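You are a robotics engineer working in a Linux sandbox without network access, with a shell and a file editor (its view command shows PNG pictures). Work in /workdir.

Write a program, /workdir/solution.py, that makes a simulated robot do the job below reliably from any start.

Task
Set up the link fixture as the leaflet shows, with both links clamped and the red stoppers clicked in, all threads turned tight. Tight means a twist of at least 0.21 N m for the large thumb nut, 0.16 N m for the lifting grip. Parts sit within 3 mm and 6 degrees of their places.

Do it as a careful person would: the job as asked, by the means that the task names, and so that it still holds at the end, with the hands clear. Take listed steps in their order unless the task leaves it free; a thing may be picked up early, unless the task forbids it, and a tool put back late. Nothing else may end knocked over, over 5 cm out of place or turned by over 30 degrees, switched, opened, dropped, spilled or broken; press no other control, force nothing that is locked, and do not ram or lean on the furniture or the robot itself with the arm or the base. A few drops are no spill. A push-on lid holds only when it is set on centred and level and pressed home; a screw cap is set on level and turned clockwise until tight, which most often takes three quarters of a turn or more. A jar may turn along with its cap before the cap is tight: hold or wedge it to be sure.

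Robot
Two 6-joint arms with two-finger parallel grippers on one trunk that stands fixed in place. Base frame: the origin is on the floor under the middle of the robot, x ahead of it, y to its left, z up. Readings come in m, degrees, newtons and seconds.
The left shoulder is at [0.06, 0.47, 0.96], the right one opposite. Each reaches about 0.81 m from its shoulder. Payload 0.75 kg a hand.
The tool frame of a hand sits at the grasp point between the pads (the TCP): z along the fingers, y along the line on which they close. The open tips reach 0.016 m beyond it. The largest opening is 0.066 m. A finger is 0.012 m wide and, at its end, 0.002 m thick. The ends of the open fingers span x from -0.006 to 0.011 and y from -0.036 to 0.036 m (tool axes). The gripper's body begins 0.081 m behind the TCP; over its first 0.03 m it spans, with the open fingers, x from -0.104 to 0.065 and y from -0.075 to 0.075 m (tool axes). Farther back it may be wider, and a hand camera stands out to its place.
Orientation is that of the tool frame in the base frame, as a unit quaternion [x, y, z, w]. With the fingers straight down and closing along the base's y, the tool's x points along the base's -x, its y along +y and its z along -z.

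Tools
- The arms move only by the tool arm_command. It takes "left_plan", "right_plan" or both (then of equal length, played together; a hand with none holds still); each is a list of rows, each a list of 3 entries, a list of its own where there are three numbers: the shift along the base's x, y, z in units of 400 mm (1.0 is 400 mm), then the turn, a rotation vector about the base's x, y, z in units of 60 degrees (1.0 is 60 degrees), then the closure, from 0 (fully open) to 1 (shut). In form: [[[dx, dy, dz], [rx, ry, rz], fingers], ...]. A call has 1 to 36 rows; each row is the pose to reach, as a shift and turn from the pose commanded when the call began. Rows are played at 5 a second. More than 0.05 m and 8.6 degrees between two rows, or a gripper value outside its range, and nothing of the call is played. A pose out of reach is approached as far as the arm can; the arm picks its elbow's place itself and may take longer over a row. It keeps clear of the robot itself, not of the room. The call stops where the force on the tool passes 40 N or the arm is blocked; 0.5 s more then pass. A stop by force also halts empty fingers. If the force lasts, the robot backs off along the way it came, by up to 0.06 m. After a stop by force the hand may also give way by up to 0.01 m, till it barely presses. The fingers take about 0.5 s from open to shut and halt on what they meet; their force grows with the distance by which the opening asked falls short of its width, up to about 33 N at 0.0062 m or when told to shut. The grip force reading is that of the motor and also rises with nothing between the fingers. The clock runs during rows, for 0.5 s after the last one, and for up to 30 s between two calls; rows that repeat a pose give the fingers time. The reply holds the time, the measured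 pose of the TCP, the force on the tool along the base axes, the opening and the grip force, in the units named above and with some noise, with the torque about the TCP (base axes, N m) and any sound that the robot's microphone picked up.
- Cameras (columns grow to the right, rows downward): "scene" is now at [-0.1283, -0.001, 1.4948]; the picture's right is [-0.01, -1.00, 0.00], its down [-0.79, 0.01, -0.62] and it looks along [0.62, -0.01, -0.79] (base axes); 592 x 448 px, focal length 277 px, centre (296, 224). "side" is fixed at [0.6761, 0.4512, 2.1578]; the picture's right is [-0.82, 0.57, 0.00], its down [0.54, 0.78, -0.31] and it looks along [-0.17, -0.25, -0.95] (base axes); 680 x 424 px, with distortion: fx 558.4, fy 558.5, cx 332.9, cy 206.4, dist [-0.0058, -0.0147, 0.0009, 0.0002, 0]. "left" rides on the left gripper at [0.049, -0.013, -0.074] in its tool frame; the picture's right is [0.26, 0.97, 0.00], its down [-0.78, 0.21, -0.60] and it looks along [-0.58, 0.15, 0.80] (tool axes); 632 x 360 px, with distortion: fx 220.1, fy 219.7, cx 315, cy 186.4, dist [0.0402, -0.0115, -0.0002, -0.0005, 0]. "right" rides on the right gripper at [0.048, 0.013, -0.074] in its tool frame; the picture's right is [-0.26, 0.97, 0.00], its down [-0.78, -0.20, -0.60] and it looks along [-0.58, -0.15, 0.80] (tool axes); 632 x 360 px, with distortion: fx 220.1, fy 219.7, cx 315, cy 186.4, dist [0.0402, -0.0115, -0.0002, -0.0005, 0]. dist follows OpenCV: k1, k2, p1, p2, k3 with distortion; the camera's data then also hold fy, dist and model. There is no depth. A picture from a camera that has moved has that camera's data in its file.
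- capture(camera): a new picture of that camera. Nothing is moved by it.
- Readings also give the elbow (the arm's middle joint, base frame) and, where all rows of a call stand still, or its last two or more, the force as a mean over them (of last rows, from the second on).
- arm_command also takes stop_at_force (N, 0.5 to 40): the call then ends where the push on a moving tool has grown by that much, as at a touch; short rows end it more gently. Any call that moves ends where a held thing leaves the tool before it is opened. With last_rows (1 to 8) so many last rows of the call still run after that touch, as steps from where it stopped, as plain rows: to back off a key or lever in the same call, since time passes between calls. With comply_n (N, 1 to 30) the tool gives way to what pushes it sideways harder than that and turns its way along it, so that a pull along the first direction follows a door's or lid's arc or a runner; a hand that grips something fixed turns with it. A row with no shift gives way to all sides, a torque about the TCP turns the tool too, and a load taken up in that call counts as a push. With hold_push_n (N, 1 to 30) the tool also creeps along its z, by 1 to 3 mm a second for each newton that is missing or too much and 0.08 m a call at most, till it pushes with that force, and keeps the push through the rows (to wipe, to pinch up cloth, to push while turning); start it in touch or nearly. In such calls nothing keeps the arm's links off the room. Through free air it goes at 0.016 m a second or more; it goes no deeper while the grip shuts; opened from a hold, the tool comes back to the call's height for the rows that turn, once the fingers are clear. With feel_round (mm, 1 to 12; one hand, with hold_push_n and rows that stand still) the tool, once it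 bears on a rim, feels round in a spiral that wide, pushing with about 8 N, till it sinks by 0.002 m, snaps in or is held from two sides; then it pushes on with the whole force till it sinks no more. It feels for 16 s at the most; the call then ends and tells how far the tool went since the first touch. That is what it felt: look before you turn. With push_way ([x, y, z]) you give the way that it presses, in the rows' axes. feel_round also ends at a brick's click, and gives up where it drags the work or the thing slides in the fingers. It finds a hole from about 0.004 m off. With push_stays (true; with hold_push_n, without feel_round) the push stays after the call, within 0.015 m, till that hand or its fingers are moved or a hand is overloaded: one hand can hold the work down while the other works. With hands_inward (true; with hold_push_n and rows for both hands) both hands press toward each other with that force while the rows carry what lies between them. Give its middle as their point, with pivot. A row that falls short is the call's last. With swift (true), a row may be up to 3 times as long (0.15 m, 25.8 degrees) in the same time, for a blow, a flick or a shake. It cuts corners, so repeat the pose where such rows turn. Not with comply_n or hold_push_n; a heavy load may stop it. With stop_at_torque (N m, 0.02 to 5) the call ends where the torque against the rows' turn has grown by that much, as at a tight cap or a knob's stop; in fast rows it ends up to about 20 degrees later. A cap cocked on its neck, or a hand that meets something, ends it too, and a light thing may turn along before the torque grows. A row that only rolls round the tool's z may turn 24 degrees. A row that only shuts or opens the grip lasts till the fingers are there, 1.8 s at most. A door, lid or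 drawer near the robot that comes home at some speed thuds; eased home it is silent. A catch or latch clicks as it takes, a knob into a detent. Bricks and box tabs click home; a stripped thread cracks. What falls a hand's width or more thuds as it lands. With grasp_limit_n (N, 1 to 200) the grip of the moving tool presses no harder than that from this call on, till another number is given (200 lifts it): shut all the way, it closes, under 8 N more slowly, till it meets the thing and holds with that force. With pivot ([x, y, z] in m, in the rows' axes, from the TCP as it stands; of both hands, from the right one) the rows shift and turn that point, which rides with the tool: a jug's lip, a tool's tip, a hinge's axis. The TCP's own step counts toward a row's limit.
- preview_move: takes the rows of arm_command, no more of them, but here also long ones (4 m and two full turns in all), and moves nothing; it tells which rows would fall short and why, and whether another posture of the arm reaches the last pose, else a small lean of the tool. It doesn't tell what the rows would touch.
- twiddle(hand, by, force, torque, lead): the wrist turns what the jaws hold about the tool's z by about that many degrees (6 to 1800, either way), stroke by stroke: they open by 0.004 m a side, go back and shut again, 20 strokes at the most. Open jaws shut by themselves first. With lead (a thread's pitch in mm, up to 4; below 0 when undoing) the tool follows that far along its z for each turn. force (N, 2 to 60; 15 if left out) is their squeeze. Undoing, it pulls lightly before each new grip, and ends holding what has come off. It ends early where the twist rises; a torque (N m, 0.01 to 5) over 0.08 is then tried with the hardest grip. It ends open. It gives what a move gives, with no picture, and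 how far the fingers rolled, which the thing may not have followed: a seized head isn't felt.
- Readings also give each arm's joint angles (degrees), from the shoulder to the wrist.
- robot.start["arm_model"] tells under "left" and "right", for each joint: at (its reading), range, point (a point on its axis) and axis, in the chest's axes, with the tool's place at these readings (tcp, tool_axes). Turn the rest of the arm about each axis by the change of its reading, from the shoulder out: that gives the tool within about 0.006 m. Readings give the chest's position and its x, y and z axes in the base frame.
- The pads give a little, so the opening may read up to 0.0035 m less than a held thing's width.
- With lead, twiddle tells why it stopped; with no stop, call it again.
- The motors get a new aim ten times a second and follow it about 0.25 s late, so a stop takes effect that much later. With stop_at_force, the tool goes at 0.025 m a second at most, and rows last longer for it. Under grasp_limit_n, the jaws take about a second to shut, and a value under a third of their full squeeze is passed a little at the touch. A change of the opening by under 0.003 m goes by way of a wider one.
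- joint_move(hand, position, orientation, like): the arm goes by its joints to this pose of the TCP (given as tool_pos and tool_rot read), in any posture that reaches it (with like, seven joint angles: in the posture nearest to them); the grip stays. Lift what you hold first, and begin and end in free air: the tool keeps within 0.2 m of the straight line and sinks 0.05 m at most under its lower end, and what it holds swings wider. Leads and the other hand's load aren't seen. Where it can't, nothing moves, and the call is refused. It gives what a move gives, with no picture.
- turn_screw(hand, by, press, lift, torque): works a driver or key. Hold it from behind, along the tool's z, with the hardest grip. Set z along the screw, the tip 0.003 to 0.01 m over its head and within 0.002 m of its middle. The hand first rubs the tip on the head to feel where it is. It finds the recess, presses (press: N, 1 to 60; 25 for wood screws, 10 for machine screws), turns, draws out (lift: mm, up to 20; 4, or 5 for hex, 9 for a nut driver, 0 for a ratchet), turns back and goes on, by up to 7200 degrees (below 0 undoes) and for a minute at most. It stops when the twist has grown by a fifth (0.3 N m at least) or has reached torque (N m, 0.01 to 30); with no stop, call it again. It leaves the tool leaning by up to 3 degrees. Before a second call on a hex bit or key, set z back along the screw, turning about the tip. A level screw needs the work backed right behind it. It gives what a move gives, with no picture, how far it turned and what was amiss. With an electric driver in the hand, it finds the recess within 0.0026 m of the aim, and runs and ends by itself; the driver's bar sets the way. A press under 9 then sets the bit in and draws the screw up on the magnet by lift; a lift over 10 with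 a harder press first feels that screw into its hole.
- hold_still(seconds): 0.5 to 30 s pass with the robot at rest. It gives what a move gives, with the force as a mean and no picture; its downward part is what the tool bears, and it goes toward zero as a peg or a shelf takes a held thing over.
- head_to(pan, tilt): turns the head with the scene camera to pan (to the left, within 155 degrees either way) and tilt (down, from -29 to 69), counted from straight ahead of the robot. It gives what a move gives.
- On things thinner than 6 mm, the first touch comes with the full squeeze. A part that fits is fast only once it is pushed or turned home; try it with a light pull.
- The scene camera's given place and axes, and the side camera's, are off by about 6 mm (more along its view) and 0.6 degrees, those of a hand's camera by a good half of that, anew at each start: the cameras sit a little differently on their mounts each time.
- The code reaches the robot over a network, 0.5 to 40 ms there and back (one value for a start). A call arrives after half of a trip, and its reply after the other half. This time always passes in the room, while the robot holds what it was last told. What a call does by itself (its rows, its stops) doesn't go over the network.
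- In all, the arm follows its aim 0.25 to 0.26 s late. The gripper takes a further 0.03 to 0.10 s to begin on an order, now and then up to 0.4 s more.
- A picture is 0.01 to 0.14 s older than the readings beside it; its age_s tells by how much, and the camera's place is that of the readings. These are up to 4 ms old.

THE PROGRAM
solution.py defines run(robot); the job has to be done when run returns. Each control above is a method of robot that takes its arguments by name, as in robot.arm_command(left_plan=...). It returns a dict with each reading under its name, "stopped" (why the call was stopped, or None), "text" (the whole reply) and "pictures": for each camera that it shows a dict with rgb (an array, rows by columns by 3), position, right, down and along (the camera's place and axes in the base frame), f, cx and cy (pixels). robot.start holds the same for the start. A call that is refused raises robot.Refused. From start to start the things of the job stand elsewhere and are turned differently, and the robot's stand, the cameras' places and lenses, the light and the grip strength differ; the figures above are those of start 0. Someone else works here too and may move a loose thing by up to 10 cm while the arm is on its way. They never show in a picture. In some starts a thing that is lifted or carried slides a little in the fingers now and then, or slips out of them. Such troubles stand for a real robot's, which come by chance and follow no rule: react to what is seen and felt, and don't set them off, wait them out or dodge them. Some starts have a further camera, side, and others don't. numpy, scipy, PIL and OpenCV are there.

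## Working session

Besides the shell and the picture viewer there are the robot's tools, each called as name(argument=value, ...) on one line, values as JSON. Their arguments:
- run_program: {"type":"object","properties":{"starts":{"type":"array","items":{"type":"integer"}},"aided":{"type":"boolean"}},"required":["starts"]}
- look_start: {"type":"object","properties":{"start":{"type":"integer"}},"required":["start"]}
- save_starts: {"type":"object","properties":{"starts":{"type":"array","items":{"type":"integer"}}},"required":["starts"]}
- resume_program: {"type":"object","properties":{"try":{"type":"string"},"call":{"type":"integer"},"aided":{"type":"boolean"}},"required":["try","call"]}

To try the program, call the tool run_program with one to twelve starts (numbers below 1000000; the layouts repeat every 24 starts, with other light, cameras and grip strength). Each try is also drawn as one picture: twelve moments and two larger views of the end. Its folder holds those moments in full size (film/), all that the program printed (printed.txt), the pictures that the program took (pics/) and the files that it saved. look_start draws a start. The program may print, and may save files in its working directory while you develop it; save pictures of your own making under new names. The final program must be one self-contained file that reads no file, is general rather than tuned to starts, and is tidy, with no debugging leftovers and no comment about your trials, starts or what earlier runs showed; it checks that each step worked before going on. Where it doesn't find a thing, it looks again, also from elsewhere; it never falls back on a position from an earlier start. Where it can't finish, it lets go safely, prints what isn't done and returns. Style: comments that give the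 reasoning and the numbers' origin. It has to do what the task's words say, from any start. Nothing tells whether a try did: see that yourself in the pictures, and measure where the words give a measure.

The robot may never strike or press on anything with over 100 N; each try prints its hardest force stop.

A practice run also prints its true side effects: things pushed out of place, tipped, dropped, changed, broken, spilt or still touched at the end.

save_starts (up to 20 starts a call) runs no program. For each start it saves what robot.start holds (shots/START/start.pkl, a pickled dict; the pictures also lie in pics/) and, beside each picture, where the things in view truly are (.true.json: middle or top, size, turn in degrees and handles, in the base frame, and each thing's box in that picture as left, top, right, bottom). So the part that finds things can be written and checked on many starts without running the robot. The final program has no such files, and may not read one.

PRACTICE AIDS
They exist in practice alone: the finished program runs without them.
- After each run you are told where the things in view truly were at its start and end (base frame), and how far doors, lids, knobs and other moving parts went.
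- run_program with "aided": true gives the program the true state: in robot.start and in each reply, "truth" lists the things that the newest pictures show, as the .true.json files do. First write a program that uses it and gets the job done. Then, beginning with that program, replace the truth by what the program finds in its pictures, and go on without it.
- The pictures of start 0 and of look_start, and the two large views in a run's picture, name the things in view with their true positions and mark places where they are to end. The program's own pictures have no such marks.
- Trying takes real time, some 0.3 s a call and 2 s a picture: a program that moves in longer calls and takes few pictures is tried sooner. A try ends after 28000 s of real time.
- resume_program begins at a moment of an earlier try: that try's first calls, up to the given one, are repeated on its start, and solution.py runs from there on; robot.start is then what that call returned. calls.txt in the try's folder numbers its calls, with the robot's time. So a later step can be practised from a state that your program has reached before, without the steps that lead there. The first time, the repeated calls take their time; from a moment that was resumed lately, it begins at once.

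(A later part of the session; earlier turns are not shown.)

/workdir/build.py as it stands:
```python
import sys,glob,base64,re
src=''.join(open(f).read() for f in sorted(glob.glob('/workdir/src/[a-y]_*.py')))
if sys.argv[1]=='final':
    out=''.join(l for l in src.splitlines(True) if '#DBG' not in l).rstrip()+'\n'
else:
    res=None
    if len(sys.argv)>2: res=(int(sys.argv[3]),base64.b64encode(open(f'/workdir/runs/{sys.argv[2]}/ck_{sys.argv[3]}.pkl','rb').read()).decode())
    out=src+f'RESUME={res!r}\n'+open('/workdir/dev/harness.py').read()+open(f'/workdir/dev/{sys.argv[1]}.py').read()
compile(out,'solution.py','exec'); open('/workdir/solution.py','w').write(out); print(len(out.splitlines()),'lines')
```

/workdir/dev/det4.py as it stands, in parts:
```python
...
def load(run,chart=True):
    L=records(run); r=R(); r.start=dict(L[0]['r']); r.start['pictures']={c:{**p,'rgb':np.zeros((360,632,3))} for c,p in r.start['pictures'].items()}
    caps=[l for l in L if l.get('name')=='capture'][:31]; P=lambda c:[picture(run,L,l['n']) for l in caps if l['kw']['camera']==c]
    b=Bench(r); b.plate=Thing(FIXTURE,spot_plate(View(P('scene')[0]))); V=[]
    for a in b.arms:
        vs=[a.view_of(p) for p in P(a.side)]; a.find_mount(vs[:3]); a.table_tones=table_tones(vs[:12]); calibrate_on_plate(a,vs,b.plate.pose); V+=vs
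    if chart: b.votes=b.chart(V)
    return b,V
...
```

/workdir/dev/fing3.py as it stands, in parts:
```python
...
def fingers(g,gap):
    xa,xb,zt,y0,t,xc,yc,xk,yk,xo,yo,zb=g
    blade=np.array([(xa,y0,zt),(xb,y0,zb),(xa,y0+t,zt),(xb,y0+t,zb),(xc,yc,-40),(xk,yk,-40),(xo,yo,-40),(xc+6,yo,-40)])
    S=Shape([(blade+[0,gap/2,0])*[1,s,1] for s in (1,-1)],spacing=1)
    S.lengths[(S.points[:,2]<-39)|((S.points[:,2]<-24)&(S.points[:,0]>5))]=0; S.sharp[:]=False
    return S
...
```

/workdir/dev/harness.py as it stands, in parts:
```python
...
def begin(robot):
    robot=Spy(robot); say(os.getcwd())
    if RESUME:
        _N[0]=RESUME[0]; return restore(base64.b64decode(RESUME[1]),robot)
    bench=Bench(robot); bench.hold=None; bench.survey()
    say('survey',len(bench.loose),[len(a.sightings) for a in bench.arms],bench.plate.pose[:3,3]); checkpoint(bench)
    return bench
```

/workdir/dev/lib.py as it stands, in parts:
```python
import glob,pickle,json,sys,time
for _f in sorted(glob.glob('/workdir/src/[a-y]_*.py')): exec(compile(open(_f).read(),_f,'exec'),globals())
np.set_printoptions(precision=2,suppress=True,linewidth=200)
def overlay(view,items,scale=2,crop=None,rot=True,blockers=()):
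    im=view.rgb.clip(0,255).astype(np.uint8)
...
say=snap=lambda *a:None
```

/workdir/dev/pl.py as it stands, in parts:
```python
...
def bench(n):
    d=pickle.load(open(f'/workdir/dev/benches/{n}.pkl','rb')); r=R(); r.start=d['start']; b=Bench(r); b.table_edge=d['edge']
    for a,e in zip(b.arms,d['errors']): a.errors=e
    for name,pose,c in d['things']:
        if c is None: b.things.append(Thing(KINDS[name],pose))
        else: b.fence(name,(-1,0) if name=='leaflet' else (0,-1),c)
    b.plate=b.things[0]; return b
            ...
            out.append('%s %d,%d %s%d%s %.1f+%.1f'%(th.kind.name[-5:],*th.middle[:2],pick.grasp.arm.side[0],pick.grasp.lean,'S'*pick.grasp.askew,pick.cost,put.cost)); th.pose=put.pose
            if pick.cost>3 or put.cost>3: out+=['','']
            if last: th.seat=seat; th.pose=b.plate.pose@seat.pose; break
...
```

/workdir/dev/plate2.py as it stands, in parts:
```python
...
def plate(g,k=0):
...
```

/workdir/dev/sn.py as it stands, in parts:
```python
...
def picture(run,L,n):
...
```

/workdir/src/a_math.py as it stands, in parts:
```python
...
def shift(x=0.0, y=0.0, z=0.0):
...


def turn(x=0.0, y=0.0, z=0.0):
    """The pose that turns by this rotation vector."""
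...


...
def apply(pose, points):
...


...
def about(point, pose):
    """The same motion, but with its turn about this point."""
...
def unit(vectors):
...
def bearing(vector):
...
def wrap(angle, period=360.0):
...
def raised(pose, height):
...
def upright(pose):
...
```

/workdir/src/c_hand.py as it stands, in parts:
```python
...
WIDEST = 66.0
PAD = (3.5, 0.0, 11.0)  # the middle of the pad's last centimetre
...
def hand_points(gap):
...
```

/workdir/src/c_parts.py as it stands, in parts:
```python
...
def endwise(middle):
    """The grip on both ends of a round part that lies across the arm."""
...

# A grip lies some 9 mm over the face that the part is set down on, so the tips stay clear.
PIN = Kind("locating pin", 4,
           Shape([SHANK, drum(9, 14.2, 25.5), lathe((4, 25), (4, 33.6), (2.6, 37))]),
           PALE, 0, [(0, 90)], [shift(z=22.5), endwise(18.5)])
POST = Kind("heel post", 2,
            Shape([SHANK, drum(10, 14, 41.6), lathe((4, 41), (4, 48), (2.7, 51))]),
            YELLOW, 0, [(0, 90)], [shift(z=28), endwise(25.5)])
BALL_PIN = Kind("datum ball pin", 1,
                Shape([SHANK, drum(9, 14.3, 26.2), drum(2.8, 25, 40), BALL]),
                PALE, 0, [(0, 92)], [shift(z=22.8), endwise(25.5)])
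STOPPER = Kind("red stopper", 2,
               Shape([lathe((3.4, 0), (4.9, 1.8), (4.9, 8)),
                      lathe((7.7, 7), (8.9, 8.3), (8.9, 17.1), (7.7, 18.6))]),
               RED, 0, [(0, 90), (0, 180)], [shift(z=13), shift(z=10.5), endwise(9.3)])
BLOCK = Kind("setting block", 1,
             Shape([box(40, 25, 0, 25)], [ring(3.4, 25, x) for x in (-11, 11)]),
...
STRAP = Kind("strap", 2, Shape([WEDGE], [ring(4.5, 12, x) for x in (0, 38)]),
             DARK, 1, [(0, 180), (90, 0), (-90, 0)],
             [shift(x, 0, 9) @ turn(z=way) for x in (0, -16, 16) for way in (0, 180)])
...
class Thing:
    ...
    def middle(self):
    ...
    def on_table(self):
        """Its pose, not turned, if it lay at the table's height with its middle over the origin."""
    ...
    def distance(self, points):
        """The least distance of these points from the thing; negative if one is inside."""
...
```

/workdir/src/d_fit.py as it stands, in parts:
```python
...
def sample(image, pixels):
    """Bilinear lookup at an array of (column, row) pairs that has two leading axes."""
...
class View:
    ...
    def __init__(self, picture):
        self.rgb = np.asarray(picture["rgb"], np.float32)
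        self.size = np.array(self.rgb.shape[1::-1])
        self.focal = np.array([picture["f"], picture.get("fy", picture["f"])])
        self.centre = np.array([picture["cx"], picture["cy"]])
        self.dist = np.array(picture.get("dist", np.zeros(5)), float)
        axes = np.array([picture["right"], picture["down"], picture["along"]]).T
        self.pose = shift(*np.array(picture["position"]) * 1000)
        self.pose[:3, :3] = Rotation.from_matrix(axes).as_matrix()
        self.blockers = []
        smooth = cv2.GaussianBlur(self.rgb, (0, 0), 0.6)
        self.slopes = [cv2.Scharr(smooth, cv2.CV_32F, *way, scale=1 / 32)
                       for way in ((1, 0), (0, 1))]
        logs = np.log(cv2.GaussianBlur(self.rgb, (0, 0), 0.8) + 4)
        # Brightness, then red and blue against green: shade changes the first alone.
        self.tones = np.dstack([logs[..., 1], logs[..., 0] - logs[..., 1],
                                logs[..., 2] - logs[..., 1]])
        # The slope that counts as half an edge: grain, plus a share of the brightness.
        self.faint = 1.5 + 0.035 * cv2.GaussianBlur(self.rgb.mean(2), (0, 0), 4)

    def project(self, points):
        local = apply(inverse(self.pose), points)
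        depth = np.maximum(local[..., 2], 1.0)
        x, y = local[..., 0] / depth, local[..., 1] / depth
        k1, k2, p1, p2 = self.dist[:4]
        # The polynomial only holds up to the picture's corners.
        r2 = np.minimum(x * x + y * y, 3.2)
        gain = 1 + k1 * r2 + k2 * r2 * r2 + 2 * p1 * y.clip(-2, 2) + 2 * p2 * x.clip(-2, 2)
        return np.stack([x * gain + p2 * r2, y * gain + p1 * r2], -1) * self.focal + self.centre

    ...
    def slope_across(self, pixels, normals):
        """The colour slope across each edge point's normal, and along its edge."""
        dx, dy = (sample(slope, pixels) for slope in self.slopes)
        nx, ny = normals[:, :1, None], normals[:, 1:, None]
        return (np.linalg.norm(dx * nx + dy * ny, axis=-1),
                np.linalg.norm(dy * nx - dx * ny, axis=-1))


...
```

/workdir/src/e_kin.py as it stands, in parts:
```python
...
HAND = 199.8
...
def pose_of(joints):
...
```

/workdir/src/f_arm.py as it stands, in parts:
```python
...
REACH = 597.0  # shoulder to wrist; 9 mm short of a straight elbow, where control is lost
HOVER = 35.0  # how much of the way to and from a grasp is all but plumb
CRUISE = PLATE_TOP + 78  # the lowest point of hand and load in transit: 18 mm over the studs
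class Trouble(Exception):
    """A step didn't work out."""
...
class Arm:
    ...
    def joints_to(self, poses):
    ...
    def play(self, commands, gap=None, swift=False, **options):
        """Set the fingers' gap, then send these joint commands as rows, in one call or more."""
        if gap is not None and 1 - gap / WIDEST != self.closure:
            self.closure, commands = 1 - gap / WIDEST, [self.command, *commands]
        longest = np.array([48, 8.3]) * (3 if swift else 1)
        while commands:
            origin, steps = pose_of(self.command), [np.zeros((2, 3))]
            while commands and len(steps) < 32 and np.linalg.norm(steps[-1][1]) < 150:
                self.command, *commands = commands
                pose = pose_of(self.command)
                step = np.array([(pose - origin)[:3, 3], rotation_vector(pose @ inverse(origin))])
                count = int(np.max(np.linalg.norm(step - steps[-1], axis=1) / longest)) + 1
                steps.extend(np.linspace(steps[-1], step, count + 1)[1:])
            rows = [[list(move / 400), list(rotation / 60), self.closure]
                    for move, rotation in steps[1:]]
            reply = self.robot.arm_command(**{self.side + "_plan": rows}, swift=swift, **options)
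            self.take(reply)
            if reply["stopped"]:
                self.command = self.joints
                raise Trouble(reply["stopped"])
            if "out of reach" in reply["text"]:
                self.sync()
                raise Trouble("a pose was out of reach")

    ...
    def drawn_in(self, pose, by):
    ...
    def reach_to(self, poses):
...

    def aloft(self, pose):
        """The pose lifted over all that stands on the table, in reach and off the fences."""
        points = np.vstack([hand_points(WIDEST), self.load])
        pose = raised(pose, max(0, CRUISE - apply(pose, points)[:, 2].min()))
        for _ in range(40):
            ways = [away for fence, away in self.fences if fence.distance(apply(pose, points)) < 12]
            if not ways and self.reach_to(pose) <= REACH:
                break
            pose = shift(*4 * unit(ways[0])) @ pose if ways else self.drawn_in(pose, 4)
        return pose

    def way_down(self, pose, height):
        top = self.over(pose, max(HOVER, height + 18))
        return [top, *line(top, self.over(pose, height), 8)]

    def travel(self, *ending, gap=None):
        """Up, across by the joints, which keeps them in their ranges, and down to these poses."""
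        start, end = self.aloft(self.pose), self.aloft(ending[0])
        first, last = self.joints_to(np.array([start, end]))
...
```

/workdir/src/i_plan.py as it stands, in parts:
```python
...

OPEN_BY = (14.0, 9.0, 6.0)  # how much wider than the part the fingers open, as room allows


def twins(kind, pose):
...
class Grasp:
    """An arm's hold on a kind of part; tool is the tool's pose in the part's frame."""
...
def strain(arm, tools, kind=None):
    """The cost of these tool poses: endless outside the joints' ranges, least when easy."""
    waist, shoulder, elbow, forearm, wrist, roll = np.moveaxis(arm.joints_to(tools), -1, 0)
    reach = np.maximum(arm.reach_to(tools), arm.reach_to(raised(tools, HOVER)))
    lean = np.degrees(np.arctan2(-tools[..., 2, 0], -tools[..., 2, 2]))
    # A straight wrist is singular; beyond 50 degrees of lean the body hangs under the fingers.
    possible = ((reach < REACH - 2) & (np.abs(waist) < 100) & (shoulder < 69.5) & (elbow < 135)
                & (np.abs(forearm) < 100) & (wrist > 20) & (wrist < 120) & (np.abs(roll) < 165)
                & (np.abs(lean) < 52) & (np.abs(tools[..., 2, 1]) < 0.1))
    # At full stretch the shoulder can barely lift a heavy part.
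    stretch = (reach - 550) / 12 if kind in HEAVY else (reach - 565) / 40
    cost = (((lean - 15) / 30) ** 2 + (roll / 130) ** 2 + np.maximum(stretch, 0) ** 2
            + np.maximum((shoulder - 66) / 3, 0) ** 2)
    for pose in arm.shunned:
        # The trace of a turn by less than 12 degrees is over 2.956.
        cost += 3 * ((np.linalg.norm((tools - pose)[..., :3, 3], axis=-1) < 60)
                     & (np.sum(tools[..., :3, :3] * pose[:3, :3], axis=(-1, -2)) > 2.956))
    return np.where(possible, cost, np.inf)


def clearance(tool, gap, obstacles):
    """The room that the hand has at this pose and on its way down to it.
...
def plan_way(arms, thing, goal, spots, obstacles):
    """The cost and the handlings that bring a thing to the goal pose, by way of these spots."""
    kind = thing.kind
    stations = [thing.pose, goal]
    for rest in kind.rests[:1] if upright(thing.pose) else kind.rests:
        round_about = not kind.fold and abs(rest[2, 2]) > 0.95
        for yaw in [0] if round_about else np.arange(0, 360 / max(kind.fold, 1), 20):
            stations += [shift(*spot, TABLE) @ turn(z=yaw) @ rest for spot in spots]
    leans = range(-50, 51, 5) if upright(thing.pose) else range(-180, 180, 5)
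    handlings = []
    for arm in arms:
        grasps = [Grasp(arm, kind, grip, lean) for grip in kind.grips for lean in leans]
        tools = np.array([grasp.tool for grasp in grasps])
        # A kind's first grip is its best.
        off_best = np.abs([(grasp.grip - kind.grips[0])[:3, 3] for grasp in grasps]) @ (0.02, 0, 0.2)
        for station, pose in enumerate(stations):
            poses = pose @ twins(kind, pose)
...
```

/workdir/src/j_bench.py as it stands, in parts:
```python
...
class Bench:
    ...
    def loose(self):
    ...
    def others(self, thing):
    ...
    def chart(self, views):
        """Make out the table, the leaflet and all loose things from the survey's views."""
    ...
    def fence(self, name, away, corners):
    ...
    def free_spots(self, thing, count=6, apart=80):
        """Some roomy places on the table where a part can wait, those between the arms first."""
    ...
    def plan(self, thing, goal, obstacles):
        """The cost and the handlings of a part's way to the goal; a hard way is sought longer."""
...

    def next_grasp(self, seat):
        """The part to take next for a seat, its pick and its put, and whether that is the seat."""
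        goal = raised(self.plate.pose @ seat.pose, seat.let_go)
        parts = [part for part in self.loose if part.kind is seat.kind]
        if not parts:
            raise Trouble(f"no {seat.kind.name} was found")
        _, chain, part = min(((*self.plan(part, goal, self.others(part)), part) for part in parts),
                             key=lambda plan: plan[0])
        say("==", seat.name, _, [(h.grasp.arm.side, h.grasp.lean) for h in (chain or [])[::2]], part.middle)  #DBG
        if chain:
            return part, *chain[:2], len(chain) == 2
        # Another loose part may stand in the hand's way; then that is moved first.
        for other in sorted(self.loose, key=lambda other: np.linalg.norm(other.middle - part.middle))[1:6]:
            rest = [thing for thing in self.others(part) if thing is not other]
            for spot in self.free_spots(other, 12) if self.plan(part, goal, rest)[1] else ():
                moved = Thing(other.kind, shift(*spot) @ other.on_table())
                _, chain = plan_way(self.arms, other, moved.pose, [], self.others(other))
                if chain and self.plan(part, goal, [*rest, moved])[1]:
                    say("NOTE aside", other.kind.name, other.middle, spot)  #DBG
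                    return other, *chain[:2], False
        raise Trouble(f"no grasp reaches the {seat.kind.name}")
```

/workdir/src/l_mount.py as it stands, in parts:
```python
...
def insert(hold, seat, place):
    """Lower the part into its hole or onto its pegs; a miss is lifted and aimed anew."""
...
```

```bash
cd /workdir; python - <<'E'
import sys; sys.path.insert(0,'/workdir/dev'); from ed import *
sub('c_parts','''# A grip lies some 9 mm over the face that the part is set down on, so the tips stay clear.
''','''# A first grip lies some 9 mm over the face that the part is set down on, so the tips stay
# clear. A higher one, with the very tips, is for parts that stand close behind the plate.
''')
sub('c_parts','[shift(z=22.5), endwise(18.5)]','[shift(z=22.5), shift(z=26), endwise(18.5)]')
sub('c_parts','[shift(z=28), endwise(25.5)]','[shift(z=28), shift(z=36), endwise(25.5)]')
sub('c_parts','[shift(z=22.8), endwise(25.5)]','[shift(z=22.8), shift(z=26.5), endwise(25.5)]')
sub('c_parts','''RED, 0, [(0, 90), (0, 180)], [shift(z=13), shift(z=10.5), endwise(9.3)])''','''RED, 0, [(0, 90), (0, 180)],
               [shift(z=13), shift(z=10.5), shift(z=18), endwise(9.3)])''')
sub('i_plan','(shoulder < 69.5)','(shoulder < 70.8)')
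sub('i_plan','(wrist > 20)','(wrist > 15)')
sub('i_plan','''    # A straight wrist is singular; beyond 50 degrees of lean the body hangs under the fingers.
''','''    # The shoulder sags 0.8 degrees beyond its range. A straight wrist is singular.
    # Beyond 50 degrees of lean the body hangs under the fingers.
''')
sub('i_plan','''            + np.maximum((shoulder - 66) / 3, 0) ** 2)''','''            + np.maximum((shoulder - 66) / 3, 0) ** 2 + np.maximum((21 - wrist) / 5, 0) ** 2)''')
sub('i_plan','leans = range(-50, 51, 5) if upright(thing.pose) else range(-180, 180, 5)','leans = LEANS if upright(thing.pose) else range(-180, 180, 5)')
sub('i_plan','''as room allows
''','''as room allows
LEANS = np.r_[-50:-40:2.5, -40:40:5, 40:51:2.5]  # at the edge of the reach few leans will do
''')
cut('f_arm','    def aloft(','    def way_down','''    def aloft(self, pose):
        """The pose lifted over all on the table, off the fences, in reach and with a bent wrist."""
        points = np.vstack([hand_points(WIDEST), self.load])
        for _ in range(50):
            pose = raised(pose, max(0, CRUISE - apply(pose, points)[:, 2].min()))
            waist, _, _, forearm, wrist, _ = self.joints_to(pose)
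            ways = [away for fence, away in self.fences if fence.distance(apply(pose, points)) < 12]
            if ways:
                pose = shift(*4 * unit(ways[0])) @ pose
            elif self.reach_to(pose) > REACH:
                pose = self.drawn_in(pose, 4)
            elif wrist < 12 or abs(forearm) > 120:
                pose = about(apply(pose, (0, 0, -HAND)), turn(*3 * turn(z=waist)[:3, 1])) @ pose
            else:
                break
        return pose

''')
sub('f_arm','''                self.command, *commands = commands
                pose = pose_of(self.command)
''','''                self.command, *commands = commands
                self.command[1] = min(self.command[1], SHOULDER_END)
                pose = pose_of(self.command)
''')
sub('f_arm','''HOVER = 35.0''','''SHOULDER_END = 69.95  # its range ends at 70 degrees
HOVER = 35.0''')
cut('j_bench','    def next_grasp(',None,'''    def moves_aside(self, thing):
        """The places to which a part can be moved, each with the first grasp of its way."""
        for spot in self.free_spots(thing, 12):
            moved = Thing(thing.kind, shift(*spot) @ thing.on_table())
            _, chain = plan_way(self.arms, thing, moved.pose, [], self.others(thing))
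            if chain:
                yield moved, (thing, *chain[:2], False)

    def hemmed_in(self, seat):
        """The parts behind a seat that would be much harder to take once it is filled."""
        mounted = Thing(seat.kind, self.plate.pose @ seat.pose)
        for part in self.loose:
            if part.middle[0] > mounted.middle[0] and abs((part.middle - mounted.middle)[1]) < 200:
                now, later = (plan_way(self.arms, part, part.pose, [], self.others(part) + more)[0]
                              for more in ([], [mounted]))
                if later > now + 3:
                    yield part

    def next_grasp(self, seat):
        """The part to take next for a seat, its pick and its put, and whether that is the seat."""
        for part in self.hemmed_in(seat):
            for _, step in self.moves_aside(part):
                say("== NOTE early", part.kind.name, part.middle)  #DBG
                return step
        goal = raised(self.plate.pose @ seat.pose, seat.let_go)
        parts = [part for part in self.loose if part.kind is seat.kind]
        if not parts:
            raise Trouble(f"no {seat.kind.name} was found")
        _, chain, part = min(((*self.plan(part, goal, self.others(part)), part) for part in parts),
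                             key=lambda plan: plan[0])
        say("==", seat.name, _, [(h.grasp.arm.side, float(h.grasp.lean)) for h in (chain or [])[::2]], part.middle)  #DBG
        if chain:
            return part, *chain[:2], len(chain) == 2
        # Another loose part may stand in the hand's way; then that is moved first.
        nearest = sorted(self.loose, key=lambda other: np.linalg.norm(other.middle - part.middle))
        for other in nearest[1:6]:
            rest = [thing for thing in self.others(part) if thing is not other]
            for moved, step in self.moves_aside(other) if self.plan(part, goal, rest)[1] else ():
                if self.plan(part, goal, [*rest, moved])[1]:
                    say("NOTE aside", other.kind.name, other.middle, moved.middle)  #DBG
                    return step
        raise Trouble(f"no grasp reaches the {seat.kind.name}")


''')
E
cd dev; export OMP_NUM_THREADS=1; sed -i "s/            if pick.cost>3 or put.cost>3: out/            if pick.cost>3 or put.cost>3 or th.kind is not seat.kind: out/" pl.py; (python pl.py 0 1 2 3 4 5 6 9 > o1.txt 2>&1 & python pl.py 7 10 12 14 20 > o2.txt 2>&1; wait); cat o1.txt o2.txt
```

```text
0 [550.   9.] 0: (19s)
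1 [548.  14.] 0: strap 681,-223 r-40 6.0+4.5; no grasp reaches the strap; (30s)
2 [496.  69.] 0: strap 606,-153 r35S 0.0+0.0 > strap 606,-152 r25 0.4+0.2 > strap 340,20 l10 0.2+0.2; (24s)
3 [550.  81.] 0: (38s)
4 [498.  17.] 0: strap 718,-286 r50S 0.0+0.0 > strap 719,-286 r50 12.5+2.8 > strap 350,-60 l20 0.1+0.2; (18s)
5 [550.  10.] 0: (14s)
6 [561.  25.] 0: g pin 565,209 l100 0.3+0.2 > g pin 370,10 r50 3.8+1.7; l pin 685,105 l45 1.2+1.8 > block 440,-272 r15 0.0+0.0 > block 430,-90 l35 0.8+0.6; (45s)
9 [555.  24.] 0: no grasp reaches the red stopper; strap 616,-201 r35 7.5+1.2 > strap 400,20 l30 0.5+0.7; (79s)
7 [548. 118.] 0: strap 620,-62 r45 3.9+1.6 > strap 390,120 l35 1.3+1.0; strap 720,-285 r45S 0.0+0.0 > strap 721,-285 r45 1.9+1.7 > strap 390,120 l15 0.7+0.1; (59s)
10 [557.  27.] 0: (14s)
12 [561.  74.] 0:  post 527,483 l50 3.5+1.9; strap 752,-272 r45S 0.0+0.0 > strap 752,-271 r50 5.1+2.3 > strap 400,170 l25 0.7+0.3; (43s)
14 [565.  24.] 0: g pin 696,75 l47 4.1+1.9; (32s)
20 [543.   9.] 0:  post 692,264 l120 0.4+0.9 >  post 400,190 l50 3.4+1.8; block 390,-159 r50 3.6+1.8 > block 390,110 l35 1.1+0.7; l pin 704,125 l50 3.5+1.8 > l pin 400,-140 r20 0.0+0.3; (48s)
```

```bash
cd /workdir/dev; export OMP_NUM_THREADS=1; cat top.py; rm -f ../pics/a.png; python top.py 1 4 9 12; ls ../shots/16/pics ../shots/18/pics
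```

```text
from pl import *
def draw(b,spots=(),s=0.42):
    im=np.full((int(700*s),int(1400*s),3),40,np.uint8); P=lambda p:np.int32(np.c_[(760-np.array(p)[:,1])*s,(900-np.array(p)[:,0])*s])
    cv2.fillConvexPoly(im,P(b.table_edge[:,0]),(60,100,60)); C=[(0,200,0),(220,220,220),(10,10,10),(220,190,0),(230,0,0),(40,60,200)]
    for t in b.things:
        for p in t.shape.pieces: cv2.fillConvexPoly(im,cv2.convexHull(P(apply(t.pose,p))),C[t.kind.colour] if t.kind in PARTS+[FIXTURE] else (140,140,140))
    for p in spots: cv2.circle(im,tuple(map(int,P([p])[0])),4,(255,0,255),1)
    return im
if __name__=='__main__':
    ims=[]
    for n in sys.argv[1:]:
        b=bench(n)
        for t in b.loose:
            if PARTS.index(t.kind)<PARTS.index(STRAP): b.things.remove(t)
        ims.append(draw(b,b.free_spots([t for t in b.loose if t.kind is STRAP][0])))
    mont(ims,'/workdir/pics/a.png',cols=2)
../shots/16/pics:
000_left.json
000_left.png
000_left.true.json
000_right.json
000_right.png
000_right.true.json
000_scene.json
000_scene.png
000_scene.true.json
000_side.json
000_side.png
000_side.true.json

../shots/18/pics:
000_left.json
000_left.png
000_left.true.json
000_right.json
000_right.png
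000_right.true.json
000_scene.json
000_scene.png
000_scene.true.json
000_side.json
000_side.png
000_side.true.json
```

View /workdir/pics/a.png

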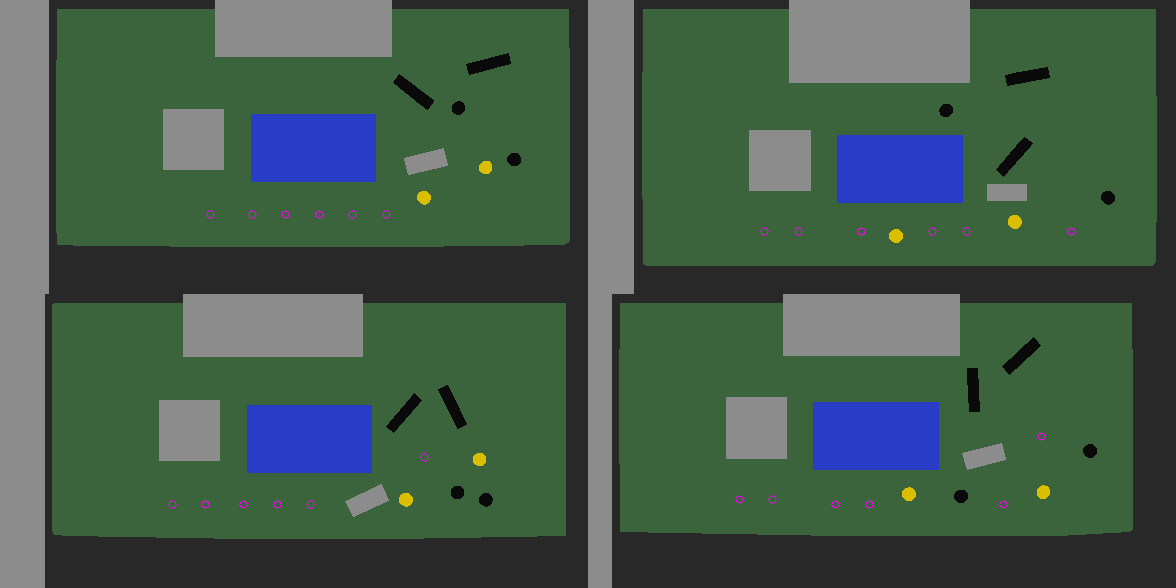

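```bash
cd /workdir/dev; export OMP_NUM_THREADS=1; cat > sh3.py <<'E'
from pl import *
for n in '1','4','12','7':
  b=bench(n); a=b.arms[1]; t=max([t for t in b.loose if t.kind is STRAP],key=lambda t:t.middle[0]); print(n,t.middle,wrap(bearing(t.pose[:3,0])-bearing(t.middle-a.base[:3,3]),180))
  for x in (-32,-16,0,16,32):
    o=[]
    for lean in (40,45,50,55):
        best=(99,)
        for way in (0,180):
          tool=t.pose@Grasp(a,STRAP,shift(x,0,9)@turn(z=way),lean).tool
          for y in(-45,45):
            T=about(apply(tool,PAD),turn(z=y))@tool; q=a.joints_to(T)
            if a.reach_to(T)<605: best=min(best,(round(q[1],1),round(a.reach_to(T)),round(q[4]),round(clearance(T,62,b.others(t)),1)))
        o.append(f'{lean}:{np.array(best)}')
    print(' ',x,*o)
b=bench('9'); t=max([t for t in b.loose if t.kind is STOPPER],key=lambda t:t.middle[0]*(t.middle[1]<0)); a=b.arms[1]; print(t.middle,b.plate.pose[:2,3])
for z in(13,18,20):
  for lean in (42.5,45,47.5,50):
    g=Grasp(a,STOPPER,shift(z=z),lean); o=[]
    for yaw in range(5,60,10):
        T=shift(*t.pose[:3,3])@turn(z=yaw)@g.tool; pts=apply(T,hand_points(24))
        w=min(b.others(t),key=lambda o:clearance(T,24,[o])); o.append('%d:%.1f/%.1f/%.1f%s'%(yaw,a.joints_to(T)[1],w.distance(pts),clearance(T,24,[w]),w.kind.name[:3]))
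    print(z,lean,*o)
E
python sh3.py
```

```text
1 [ 747.33 -403.99  748.53] -81.28441653088724
  -32 40:[ 74. 599.  55.  -1.] 45:[ 71.2 590.   49.   -1. ] 50:[ 69.9 583.   46.   -1. ] 55:[ 69.6 578.   45.   -1. ]
  -16 40:[ 73.9 598.   54.   -1. ] 45:[ 71. 590.  48.  -1.] 50:[ 69.7 582.   45.   -1. ] 55:[ 69.3 577.   44.   -1. ]
  0 40:[ 74.  598.   53.    2.2] 45:[ 70.9 590.   47.   -1. ] 50:[ 69.6 582.   44.   -1. ] 55:[ 69.2 576.   42.   -1. ]
  16 40:[ 74.3 599.   52.   10.7] 45:[ 71.1 590.   46.    5.3] 50:[ 69.6 582.   42.    3. ] 55:[ 69.1 576.   41.    1.7]
  32 40:[ 74.9 600.   52.   20.4] 45:[ 71.4 591.   45.   17.2] 50:[ 69.8 583.   41.   14.9] 55:[ 69.2 576.   40.   13.5]
4 [ 718.48 -286.37  745.97] 85.02093607636169
  -32 40:[ 72.5 595.   51.   37.3] 45:[ 70.2 586.   46.   28.9] 50:[ 69.2 579.   43.   20.3] 55:[ 69.1 574.   42.   10.9]
  -16 40:[ 72.6 595.   52.   37.3] 45:[ 70.5 587.   47.   28.9] 50:[ 69.5 580.   45.   20.3] 55:[ 69.4 575.   44.   10.9]
  0 40:[ 73.  596.   53.   37.3] 45:[ 70.9 588.   49.   28.9] 50:[ 70.  582.   46.   20.4] 55:[ 69.9 577.   45.   10.9]
  16 40:[ 73.7 597.   55.   37.3] 45:[ 71.5 590.   50.   28.9] 50:[ 70.5 583.   48.   20.4] 55:[ 70.5 579.   47.   10.9]
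  32 40:[ 74.6 599.   56.   37.3] 45:[ 72.3 592.   52.   28.9] 50:[ 71.3 586.   50.   20.4] 55:[ 71.2 581.   49.   11. ]
12 [ 752.08 -272.29  747.08] -63.50558974724973
  -32 40:[ 70.8 591.   35.   38.4] 45:[ 67.8 579.   27.   30. ] 50:[ 66.3 569.   20.   21.5] 55:[ 65.7 561.   17.   12.1]
  -16 40:[ 68.3 585.   34.   38.5] 45:[ 65.9 573.   26.   30.1] 50:[ 64.7 563.   20.   21.5] 55:[ 64.3 555.   18.   12.1]
  0 40:[ 66.3 578.   32.   38.5] 45:[ 64.3 567.   25.   30.1] 50:[ 63.3 557.   20.   21.5] 55:[ 63.1 549.   19.   12.1]
  16 40:[ 64.6 572.   31.   28.2] 45:[ 62.9 561.   25.   27.2] 50:[ 62.1 552.   21.   21.6] 55:[ 62.  543.   20.   12.1]
  32 40:[ 63.1 567.   31.   22.7] 45:[ 61.7 556.   25.   21.1] 50:[ 61.1 546.   22.   18.3] 55:[ 61.1 539.   21.   12.1]
7 [ 720.54 -285.4   745.79] 63.59588399107747
  -32 40:[ 66.4 578.   32.   24.6] 45:[ 64.5 567.   24.   21.1] 50:[ 63.5 557.   19.   18.2] 55:[ 63.2 548.   18.   10.8]
  -16 40:[ 64.5 572.   31.   25.5] 45:[ 62.9 560.   24.   23.2] 50:[ 62.1 550.   19.   20.3] 55:[ 62.  542.   19.   10.8]
  0 40:[ 62.9 565.   30.   31.5] 45:[ 61.5 554.   24.   28.8] 50:[ 60.9 544.   20.   20.3] 55:[ 60.9 536.   20.   10.8]
  16 40:[ 61.5 560.   29.   37.2] 45:[ 60.3 549.   24.   28.9] 50:[ 59.8 539.   21.   20.3] 55:[ 60.  531.   21.   10.9]
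  32 40:[ 60.3 554.   29.   37.3] 45:[ 59.3 543.   24.   28.9] 50:[ 58.9 534.   22.   20.3] 55:[ 59.2 526.   23.   10.9]
[662.11 -50.72 750.36] [554.96  23.7 ]
13 42.5 5:83.2/1.2/1.2pla 15:83.3/0.3/0.3pla 25:74.8/-1.3/-1.0pla 35:73.4/-1.3/-1.0pla 45:75.0/-2.0/-1.0pla 55:83.4/-2.1/-1.0pla
13 45 5:83.9/0.8/0.8pla 15:76.7/-0.7/-1.0pla 25:72.3/-2.0/-1.0pla 35:71.2/-2.2/-1.0pla 45:72.4/-2.2/-1.0pla 55:77.2/-2.3/-1.0pla
13 47.5 5:84.5/-0.3/-0.3pla 15:74.2/-2.1/-1.0pla 25:70.6/-2.2/-1.0pla 35:69.7/-3.1/-1.0pla 45:70.8/-3.1/-1.0pla 55:74.6/-3.1/-1.0pla
13 50 5:82.4/-1.1/-1.0pla 15:72.7/-2.3/-1.0pla 25:69.5/-2.7/-1.0pla 35:68.6/-4.0/-1.0pla 45:69.6/-4.0/-1.0pla 55:73.1/-4.0/-1.0pla
18 42.5 5:82.8/1.2/1.2pla 15:82.9/3.4/3.4pla 25:74.1/2.1/2.1pla 35:72.7/-0.1/-0.1pla 45:74.3/0.5/0.5pla 55:82.9/0.5/0.5pla
18 45 5:83.4/1.1/1.1pla 15:75.9/2.8/2.8pla 25:71.6/-0.5/-1.0pla 35:70.5/-0.7/-1.0pla 45:71.8/0.2/0.2pla 55:76.4/0.0/0.0pla
18 47.5 5:84.1/1.1/1.1pla 15:73.5/-0.6/-1.0pla 25:70.0/-1.3/-1.0pla 35:69.0/-0.3/-0.3pla 45:70.1/0.1/0.1pla 55:73.9/-0.1/-0.1pla
18 50 5:81.0/1.3/1.3pla 15:72.0/-1.9/-1.0pla 25:68.8/-1.2/-1.0pla 35:67.9/-0.7/-1.0pla 45:69.0/-0.3/-0.3pla 55:72.4/-0.3/-0.3pla
20 42.5 5:82.6/1.2/1.2pla 15:82.7/4.1/4.1pla 25:73.8/3.3/3.3pla 35:72.4/-0.1/-0.1pla 45:74.0/2.5/2.5pla 55:82.7/2.4/2.4pla
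20 45 5:83.2/1.1/1.1pla 15:75.6/3.3/3.3pla 25:71.3/0.5/0.5pla 35:70.2/-0.7/-1.0pla 45:71.5/1.8/1.8pla 55:76.1/1.8/1.8pla
20 47.5 5:83.9/1.1/1.1pla 15:73.2/1.4/1.4pla 25:69.7/-1.3/-1.0pla 35:68.7/-0.3/-0.3pla 45:69.9/1.1/1.1pla 55:73.6/1.1/1.1pla
20 50 5:80.6/1.3/1.3pla 15:71.7/-1.9/-1.0pla 25:68.5/-1.2/-1.0pla 35:67.7/-0.7/-1.0pla 45:68.7/0.3/0.3pla 55:72.1/0.3/0.3pla
```

```bash
cd /workdir; cat > dev/exp15.py <<'E'
def run(robot):
    begin(robot)
E
python build.py exp15
```

```text
2097 lines
```

run_program(starts=[11,13,15,16,17,18,19,21,22,23])

```text
start 11: the simulator could not run this start; take another

start 13: the program did not end by itself; ended at 101 s after 69 calls; force stops 0; side effects: none; picture: runs/019_start13/film.png
truly, at the start (base frame, m): locating pin middle [0.464, 0.382, 0.758], turned 10.0 degrees; locating pin middle [0.397, 0.185, 0.758], turned -18.0 degrees; locating pin middle [0.697, 0.377, 0.758], turned 147.0 degrees; locating pin middle [0.43, 0.282, 0.758], turned 52.0 degrees; heel post middle [0.607, 0.445, 0.766], turned -88.0 degrees; heel post middle [0.666, 0.12, 0.766], turned -141.0 degrees; datum ball pin middle [0.386, 0.412, 0.765], turned -122.0 degrees; setting block middle [0.366, -0.33, 0.752], turned 144.0 degrees; milled link middle [0.376, 0.061, 0.748], turned -61.0 degrees; fixture strap middle [0.392, -0.113, 0.746], turned 124.0 degrees; thick washer middle [0.428, -0.197, 0.758], turned -110.0 degrees; milled link middle [0.754, 0.33, 0.748], turned 95.0 degrees; fixture strap middle [0.71, -0.265, 0.746], turned 174.0 degrees; thick washer middle [0.409, -0.25, 0.758], turned -110.0 degrees; chip stopper middle [0.374, 0.145, 0.749], turned -26.0 degrees; chip stopper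 middle [0.406, 0.455, 0.749], turned 82.0 degrees
truly, at the end (base frame, m): locating pin middle [0.464, 0.382, 0.758], turned 10.0 degrees; locating pin middle [0.397, 0.185, 0.758], turned -18.0 degrees; locating pin middle [0.697, 0.377, 0.758], turned 147.0 degrees; locating pin middle [0.43, 0.282, 0.758], turned 52.0 degrees; heel post middle [0.607, 0.445, 0.766], turned -88.0 degrees; heel post middle [0.666, 0.12, 0.766], turned -141.0 degrees; datum ball pin middle [0.386, 0.412, 0.765], turned -122.0 degrees; setting block middle [0.366, -0.33, 0.752], turned 144.0 degrees; milled link middle [0.376, 0.061, 0.748], turned -61.0 degrees; fixture strap middle [0.392, -0.113, 0.746], turned 124.0 degrees; thick washer middle [0.428, -0.197, 0.758], turned -110.0 degrees; milled link middle [0.754, 0.33, 0.748], turned 95.0 degrees; fixture strap middle [0.71, -0.265, 0.746], turned 174.0 degrees; thick washer middle [0.409, -0.25, 0.758], turned -110.0 degrees; chip stopper middle [0.374, 0.145, 0.749], turned -26.0 degrees; chip stopper middle [0.406, 0.455, 0.749], turned 82.0 degrees

start 15: the program ran to its end; ended at 101 s after 69 calls; force stops 0; side effects: none; picture: runs/019_start15/film.png
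truly, at the start (base frame, m): locating pin middle [0.369, 0.301, 0.758], turned -88.0 degrees; locating pin middle [0.42, 0.384, 0.758], turned -151.0 degrees; locating pin middle [0.364, 0.257, 0.758], turned -91.0 degrees; locating pin middle [0.72, 0.277, 0.758], turned -48.0 degrees; heel post middle [0.65, 0.245, 0.766], turned -63.0 degrees; heel post middle [0.416, 0.428, 0.766], turned 21.0 degrees; datum ball pin middle [0.571, 0.256, 0.765], turned 170.0 degrees; setting block middle [0.45, -0.38, 0.752], turned 126.0 degrees; milled link middle [0.34, 0.09, 0.748], turned -150.0 degrees; fixture strap middle [0.531, -0.173, 0.746], turned 58.0 degrees; thick washer middle [0.443, -0.16, 0.758], turned -92.0 degrees; milled link middle [0.656, 0.454, 0.748], turned 32.0 degrees; fixture strap middle [0.363, -0.056, 0.746], turned 5.0 degrees; thick washer middle [0.441, -0.216, 0.758], turned -92.0 degrees; chip stopper middle [0.504, 0.251, 0.749], turned 166.0 degrees; chip stopper middle [0.652, 0.338, 0.749], turned -175.0 degrees
truly, at the end (base frame, m): locating pin middle [0.369, 0.301, 0.758], turned -88.0 degrees; locating pin middle [0.42, 0.384, 0.758], turned -151.0 degrees; locating pin middle [0.364, 0.257, 0.758], turned -91.0 degrees; locating pin middle [0.72, 0.277, 0.758], turned -48.0 degrees; heel post middle [0.65, 0.245, 0.766], turned -63.0 degrees; heel post middle [0.416, 0.428, 0.766], turned 21.0 degrees; datum ball pin middle [0.571, 0.256, 0.765], turned 170.0 degrees; setting block middle [0.45, -0.38, 0.752], turned 126.0 degrees; milled link middle [0.34, 0.09, 0.748], turned -150.0 degrees; fixture strap middle [0.531, -0.173, 0.746], turned 58.0 degrees; thick washer middle [0.443, -0.16, 0.758], turned -92.0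 degrees; milled link middle [0.656, 0.454, 0.748], turned 32.0 degrees; fixture strap middle [0.363, -0.056, 0.746], turned 5.0 degrees; thick washer middle [0.441, -0.216, 0.758], turned -92.0 degrees; chip stopper middle [0.504, 0.251, 0.749], turned 166.0 degrees; chip stopper middle [0.652, 0.338, 0.749], turned -175.0 degrees

start 16: the program ran to its end; ended at 103 s after 69 calls; force stops 0; side effects: none; picture: runs/019_start16/film.png
truly, at the start (base frame, m): locating pin middle [0.66, 0.463, 0.758], turned -156.0 degrees; locating pin middle [0.568, 0.489, 0.758], turned -71.0 degrees; locating pin middle [0.651, 0.299, 0.758], turned 81.0 degrees; locating pin middle [0.64, 0.398, 0.758], turned 95.0 degrees; heel post middle [0.652, 0.182, 0.766], turned 140.0 degrees; heel post middle [0.332, -0.015, 0.766], turned 122.0 degrees; datum ball pin middle [0.422, 0.403, 0.765], turned -30.0 degrees; setting block middle [0.342, -0.292, 0.752], turned 166.0 degrees; milled link middle [0.375, 0.288, 0.748], turned 27.0 degrees; fixture strap middle [0.639, 0.056, 0.746], turned 163.0 degrees; thick washer middle [0.386, -0.165, 0.758], turned -100.0 degrees; milled link middle [0.348, 0.437, 0.748], turned -90.0 degrees; fixture strap middle [0.541, -0.149, 0.746], turned 90.0 degrees; thick washer middle [0.376, -0.221, 0.758], turned -100.0 degrees; chip stopper middle [0.344, 0.101, 0.749], turned 166.0 degrees; chip stopper middle [0.374, 0.217, 0.749], turned -51.0 degrees
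truly, at the end (base frame, m): locating pin middle [0.66, 0.463, 0.758], turned -156.0 degrees; locating pin middle [0.568, 0.489, 0.758], turned -71.0 degrees; locating pin middle [0.651, 0.299, 0.758], turned 81.0 degrees; heel post middle [0.652, 0.182, 0.766], turned 140.0 degrees; heel post middle [0.332, -0.015, 0.766], turned 122.0 degrees; datum ball pin middle [0.422, 0.403, 0.765], turned -30.0 degrees; setting block middle [0.342, -0.292, 0.752], turned 166.0 degrees; milled link middle [0.375, 0.288, 0.748], turned 27.0 degrees; fixture strap middle [0.639, 0.056, 0.746], turned 163.0 degrees; thick washer middle [0.386, -0.165, 0.758], turned -100.0 degrees; milled link middle [0.348, 0.437, 0.748], turned -90.0 degrees; fixture strap middle [0.541, -0.149, 0.746], turned 90.0 degrees; thick washer middle [0.376, -0.221, 0.758], turned -100.0 degrees; chip stopper middle [0.344, 0.101, 0.749], turned 166.0 degrees; chip stopper middle [0.374, 0.217, 0.749], turned -51.0 degrees; large thumb nut middle [0.451, -0.247, 0.748], turned -24.0 degrees

start 17: the program ran to its end; ended at 102 s after 69 calls; force stops 0; side effects: none; picture: runs/019_start17/film.png
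truly, at the start (base frame, m): locating pin middle [0.588, 0.42, 0.758], turned 133.0 degrees; locating pin middle [0.476, 0.273, 0.758], turned -90.0 degrees; locating pin middle [0.547, 0.489, 0.758], turned 43.0 degrees; locating pin middle [0.455, 0.461, 0.758], turned 44.0 degrees; heel post middle [0.699, 0.373, 0.766], turned 52.0 degrees; heel post middle [0.72, 0.328, 0.766], turned 170.0 degrees; datum ball pin middle [0.391, 0.319, 0.765], turned -116.0 degrees; setting block middle [0.692, -0.421, 0.752], turned -109.0 degrees; milled link middle [0.425, 0.164, 0.748], turned 112.0 degrees; fixture strap middle [0.571, -0.247, 0.746], turned -156.0 degrees; thick washer middle [0.475, -0.2, 0.758], turned -66.0 degrees; milled link middle [0.349, 0.151, 0.748], turned 99.0 degrees; fixture strap middle [0.651, -0.219, 0.746], turned 2.0 degrees; thick washer middle [0.497, -0.251, 0.758], turned -66.0 degrees; chip stopper middle [0.398, 0.055, 0.749], turned 0.0 degrees; chip stopper middle [0.353, 0.235, 0.749], turned -102.0 degrees
truly, at the end (base frame, m): locating pin middle [0.588, 0.42, 0.758], turned 133.0 degrees; locating pin middle [0.476, 0.273, 0.758], turned -90.0 degrees; locating pin middle [0.547, 0.489, 0.758], turned 43.0 degrees; locating pin middle [0.455, 0.461, 0.758], turned 44.0 degrees; heel post middle [0.699, 0.373, 0.766], turned 52.0 degrees; heel post middle [0.72, 0.328, 0.766], turned 170.0 degrees; datum ball pin middle [0.391, 0.319, 0.765], turned -116.0 degrees; setting block middle [0.692, -0.421, 0.752], turned -109.0 degrees; milled link middle [0.425, 0.164, 0.748], turned 112.0 degrees; fixture strap middle [0.571, -0.247, 0.746], turned -156.0 degrees; thick washer middle [0.475, -0.2, 0.758], turned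 -66.0 degrees; milled link middle [0.349, 0.151, 0.748], turned 99.0 degrees; fixture strap middle [0.651, -0.219, 0.746], turned 2.0 degrees; thick washer middle [0.497, -0.251, 0.758], turned -66.0 degrees; chip stopper middle [0.398, 0.055, 0.749], turned 0.0 degrees; chip stopper middle [0.353, 0.235, 0.749], turned -102.0 degrees

start 18: the simulator could not run this start; take another

start 19: the simulator could not run this start; take another

start 21: the simulator could not run this start; take another

start 22: the program ran to its end; ended at 109 s after 69 calls; force stops 0; side effects: none; picture: runs/019_start22/film.png
truly, at the start (base frame, m): locating pin middle [0.437, 0.251, 0.758], turned -21.0 degrees; locating pin middle [0.465, 0.429, 0.758], turned 139.0 degrees; locating pin middle [0.684, 0.299, 0.758], turned -58.0 degrees; locating pin middle [0.437, 0.356, 0.758], turned 151.0 degrees; heel post middle [0.37, 0.265, 0.766], turned 66.0 degrees; heel post middle [0.369, 0.07, 0.766], turned -26.0 degrees; datum ball pin middle [0.371, 0.199, 0.765], turned -154.0 degrees; setting block middle [0.684, -0.321, 0.752], turned 99.0 degrees; milled link middle [0.642, 0.458, 0.748], turned -174.0 degrees; fixture strap middle [0.588, -0.248, 0.746], turned -86.0 degrees; thick washer middle [0.441, -0.205, 0.758], turned -97.0 degrees; milled link middle [0.387, 0.344, 0.748], turned -84.0 degrees; fixture strap middle [0.619, -0.431, 0.746], turned -106.0 degrees; thick washer middle [0.434, -0.26, 0.758], turned -97.0 degrees; chip stopper middle [0.673, 0.399, 0.749], turned 145.0 degrees; chip stopper middle [0.712, 0.222, 0.749], turned -25.0 degrees
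truly, at the end (base frame, m): locating pin middle [0.437, 0.251, 0.758], turned -21.0 degrees; locating pin middle [0.465, 0.429, 0.758], turned 139.0 degrees; locating pin middle [0.684, 0.299, 0.758], turned -58.0 degrees; locating pin middle [0.437, 0.356, 0.758], turned 151.0 degrees; heel post middle [0.37, 0.265, 0.766], turned 66.0 degrees; heel post middle [0.369, 0.07, 0.766], turned -26.0 degrees; datum ball pin middle [0.371, 0.199, 0.765], turned -154.0 degrees; setting block middle [0.684, -0.321, 0.752], turned 99.0 degrees; milled link middle [0.642, 0.458, 0.748], turned -174.0 degrees; fixture strap middle [0.588, -0.248, 0.746], turned -86.0 degrees; thick washer middle [0.441, -0.205, 0.758], turned -97.0 degrees; milled link middle [0.387, 0.344, 0.748], turned -84.0 degrees; fixture strap middle [0.619, -0.431, 0.746], turned -106.0 degrees; chip stopper middle [0.673, 0.399, 0.749], turned 145.0 degrees; chip stopper middle [0.712, 0.222, 0.749], turned -25.0 degrees; large thumb nut middle [0.591, -0.316, 0.748], turned -106.0 degrees

start 23: the simulator could not run this start; take another
```

```bash
cd /workdir; ls -d runs/019*; for s in 11 13 18; do ls runs/019_start$s 2>/dev/null | tr '\n' ' '; tail -n 5 runs/019_start$s/printed.txt runs/019_start$s/say.txt 2>/dev/null | cut -c1-200; done; cat runs/019_start15/say.txt; free -m; cat /sys/fs/cgroup/memory.max /sys/fs/cgroup/memory.peak /sys/fs/cgroup/memory.events 2>/dev/null; df -h /workdir /tmp | cat; du -sh runs; cat dev/det4.py
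```

```text
runs/019_start11
runs/019_start13
runs/019_start15
runs/019_start16
runs/019_start17
runs/019_start18
runs/019_start19
runs/019_start21
runs/019_start22
runs/019_start23
log.pkl pics printed.txt say.txt solution.py ==> runs/019_start11/printed.txt <==

==> runs/019_start11/say.txt <==
0 0s /workdir/runs/019_start11
calls.txt film film.png log.pkl pics printed.txt say.txt solution.py ==> runs/019_start13/printed.txt <==

==> runs/019_start13/say.txt <==
0 0s /workdir/runs/019_start13
log.pkl pics printed.txt say.txt solution.py ==> runs/019_start18/printed.txt <==

==> runs/019_start18/say.txt <==
0 0s /workdir/runs/019_start18
0 0s /workdir/runs/019_start15
69 101s survey 20 [9, 9] [502.9 85.9 763.0]
               total        used        free      shared  buff/cache   available
Mem:            3984         343        3654          13         206        3640
Swap:              0           0           0
Filesystem      Size  Used Avail Use% Mounted on
/dev/vda        252G  3.7G   78G   5% /
/dev/vda        252G  3.7G   78G   5% /
1.8G	runs
from sn import *
class R: pass
def load(run,chart=True):
    L=records(run); r=R(); r.start=dict(L[0]['r']); r.start['pictures']={c:{**p,'rgb':np.zeros((360,632,3))} for c,p in r.start['pictures'].items()}
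    caps=[l for l in L if l.get('name')=='capture'][:31]; P=lambda c:[picture(run,L,l['n']) for l in caps if l['kw']['camera']==c]
    b=Bench(r); b.plate=Thing(FIXTURE,spot_plate(View(P('scene')[0]))); V=[]
    for a in b.arms:
        vs=[a.view_of(p) for p in P(a.side)]; a.find_mount(vs[:3]); a.table_tones=table_tones(vs[:12]); calibrate_on_plate(a,vs,b.plate.pose); V+=vs
    if chart: b.votes=b.chart(V)
    return b,V
if __name__=='__main__':
  for run in sys.argv[1:]:
    t=time.time(); b,V=load(run); print(run,[k.name for k in b.missing],round(time.time()-t,1),' | '.join('%s %d %d t%d %.2f/%.2f'%(th.kind.name[-6:],*th.middle[:2],angle_between(th.pose[:3,2],UP),*th.merit) for th in b.things if hasattr(th,'merit') and (th.merit[0]<1.0 or th.merit[0]-th.merit[1]<0.1 or not upright(th.pose))))
    if b.missing: b.inspect=lambda p:print('  inspect',p,end=''); t=time.time(); b.inspect_strangers(b.votes); print(' %.1f'%(time.time()-t))
```

```bash
cd /workdir/dev; dmesg 2>/dev/null | grep -i -E "killed process" | tail -7 | cut -c1-170; export OMP_NUM_THREADS=1; cat > mem.py <<'E'
import resource,time; m=lambda s:print(s,resource.getrusage(0).ru_maxrss//1024,'MB',round(time.process_time()),end='; ')
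import det4; m('import')
b,V=det4.load('019_start13',False); m('views'); v=b.chart(V); m('chart'); print([k.name for k in b.missing], b.loose[0].pose[:3,3], b.arms[0].errors[:6])
E
python mem.py; cd ..; python - <<'E'
import sys; sys.path.insert(0,'/workdir/dev'); from ed import *
sub('d_fit','''        self.rgb = np.asarray(picture["rgb"], np.float32)
''','''        self.rgb = np.uint8(picture["rgb"])
''')
cut('d_fit','        smooth = cv2.GaussianBlur(self.rgb','    def project(','''        # Scharr's kernel gives 32 times the slope; as integers many views fit in little memory.
        self.slopes = [np.int16(cv2.Scharr(self.blurred(0.6), cv2.CV_32F, *way).round())
                       for way in ((1, 0), (0, 1))]
        # The slope that counts as half an edge: grain, plus a share of the brightness.
        self.faint = 1.5 + 0.035 * self.blurred(4).mean(2)

    def blurred(self, sigma):
        return cv2.GaussianBlur(np.float32(self.rgb), (0, 0), sigma)

    @property
    def tones(self):
        """Brightness, then red and blue against green: shade changes the first alone."""
        red, green, blue = np.moveaxis(np.log(self.blurred(0.8) + 4), -1, 0)
        return np.dstack([green, red - green, blue - green])

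''')
sub('d_fit','dx, dy = (sample(slope, pixels) for','dx, dy = (sample(slope, pixels) / 32 for')
E
cd dev; python mem.py
```

```text
import 99 MB 1; views 467 MB 5; chart 559 MB 26; [] [ 586.41 -279.99  740.09] [-0.24 -0.09  0.66  1.3   1.39  1.92]
import 100 MB 1; views 252 MB 5; chart 332 MB 25; [] [ 586.4  -280.    740.11] [-0.24 -0.09  0.66  1.3   1.39  1.92]
```

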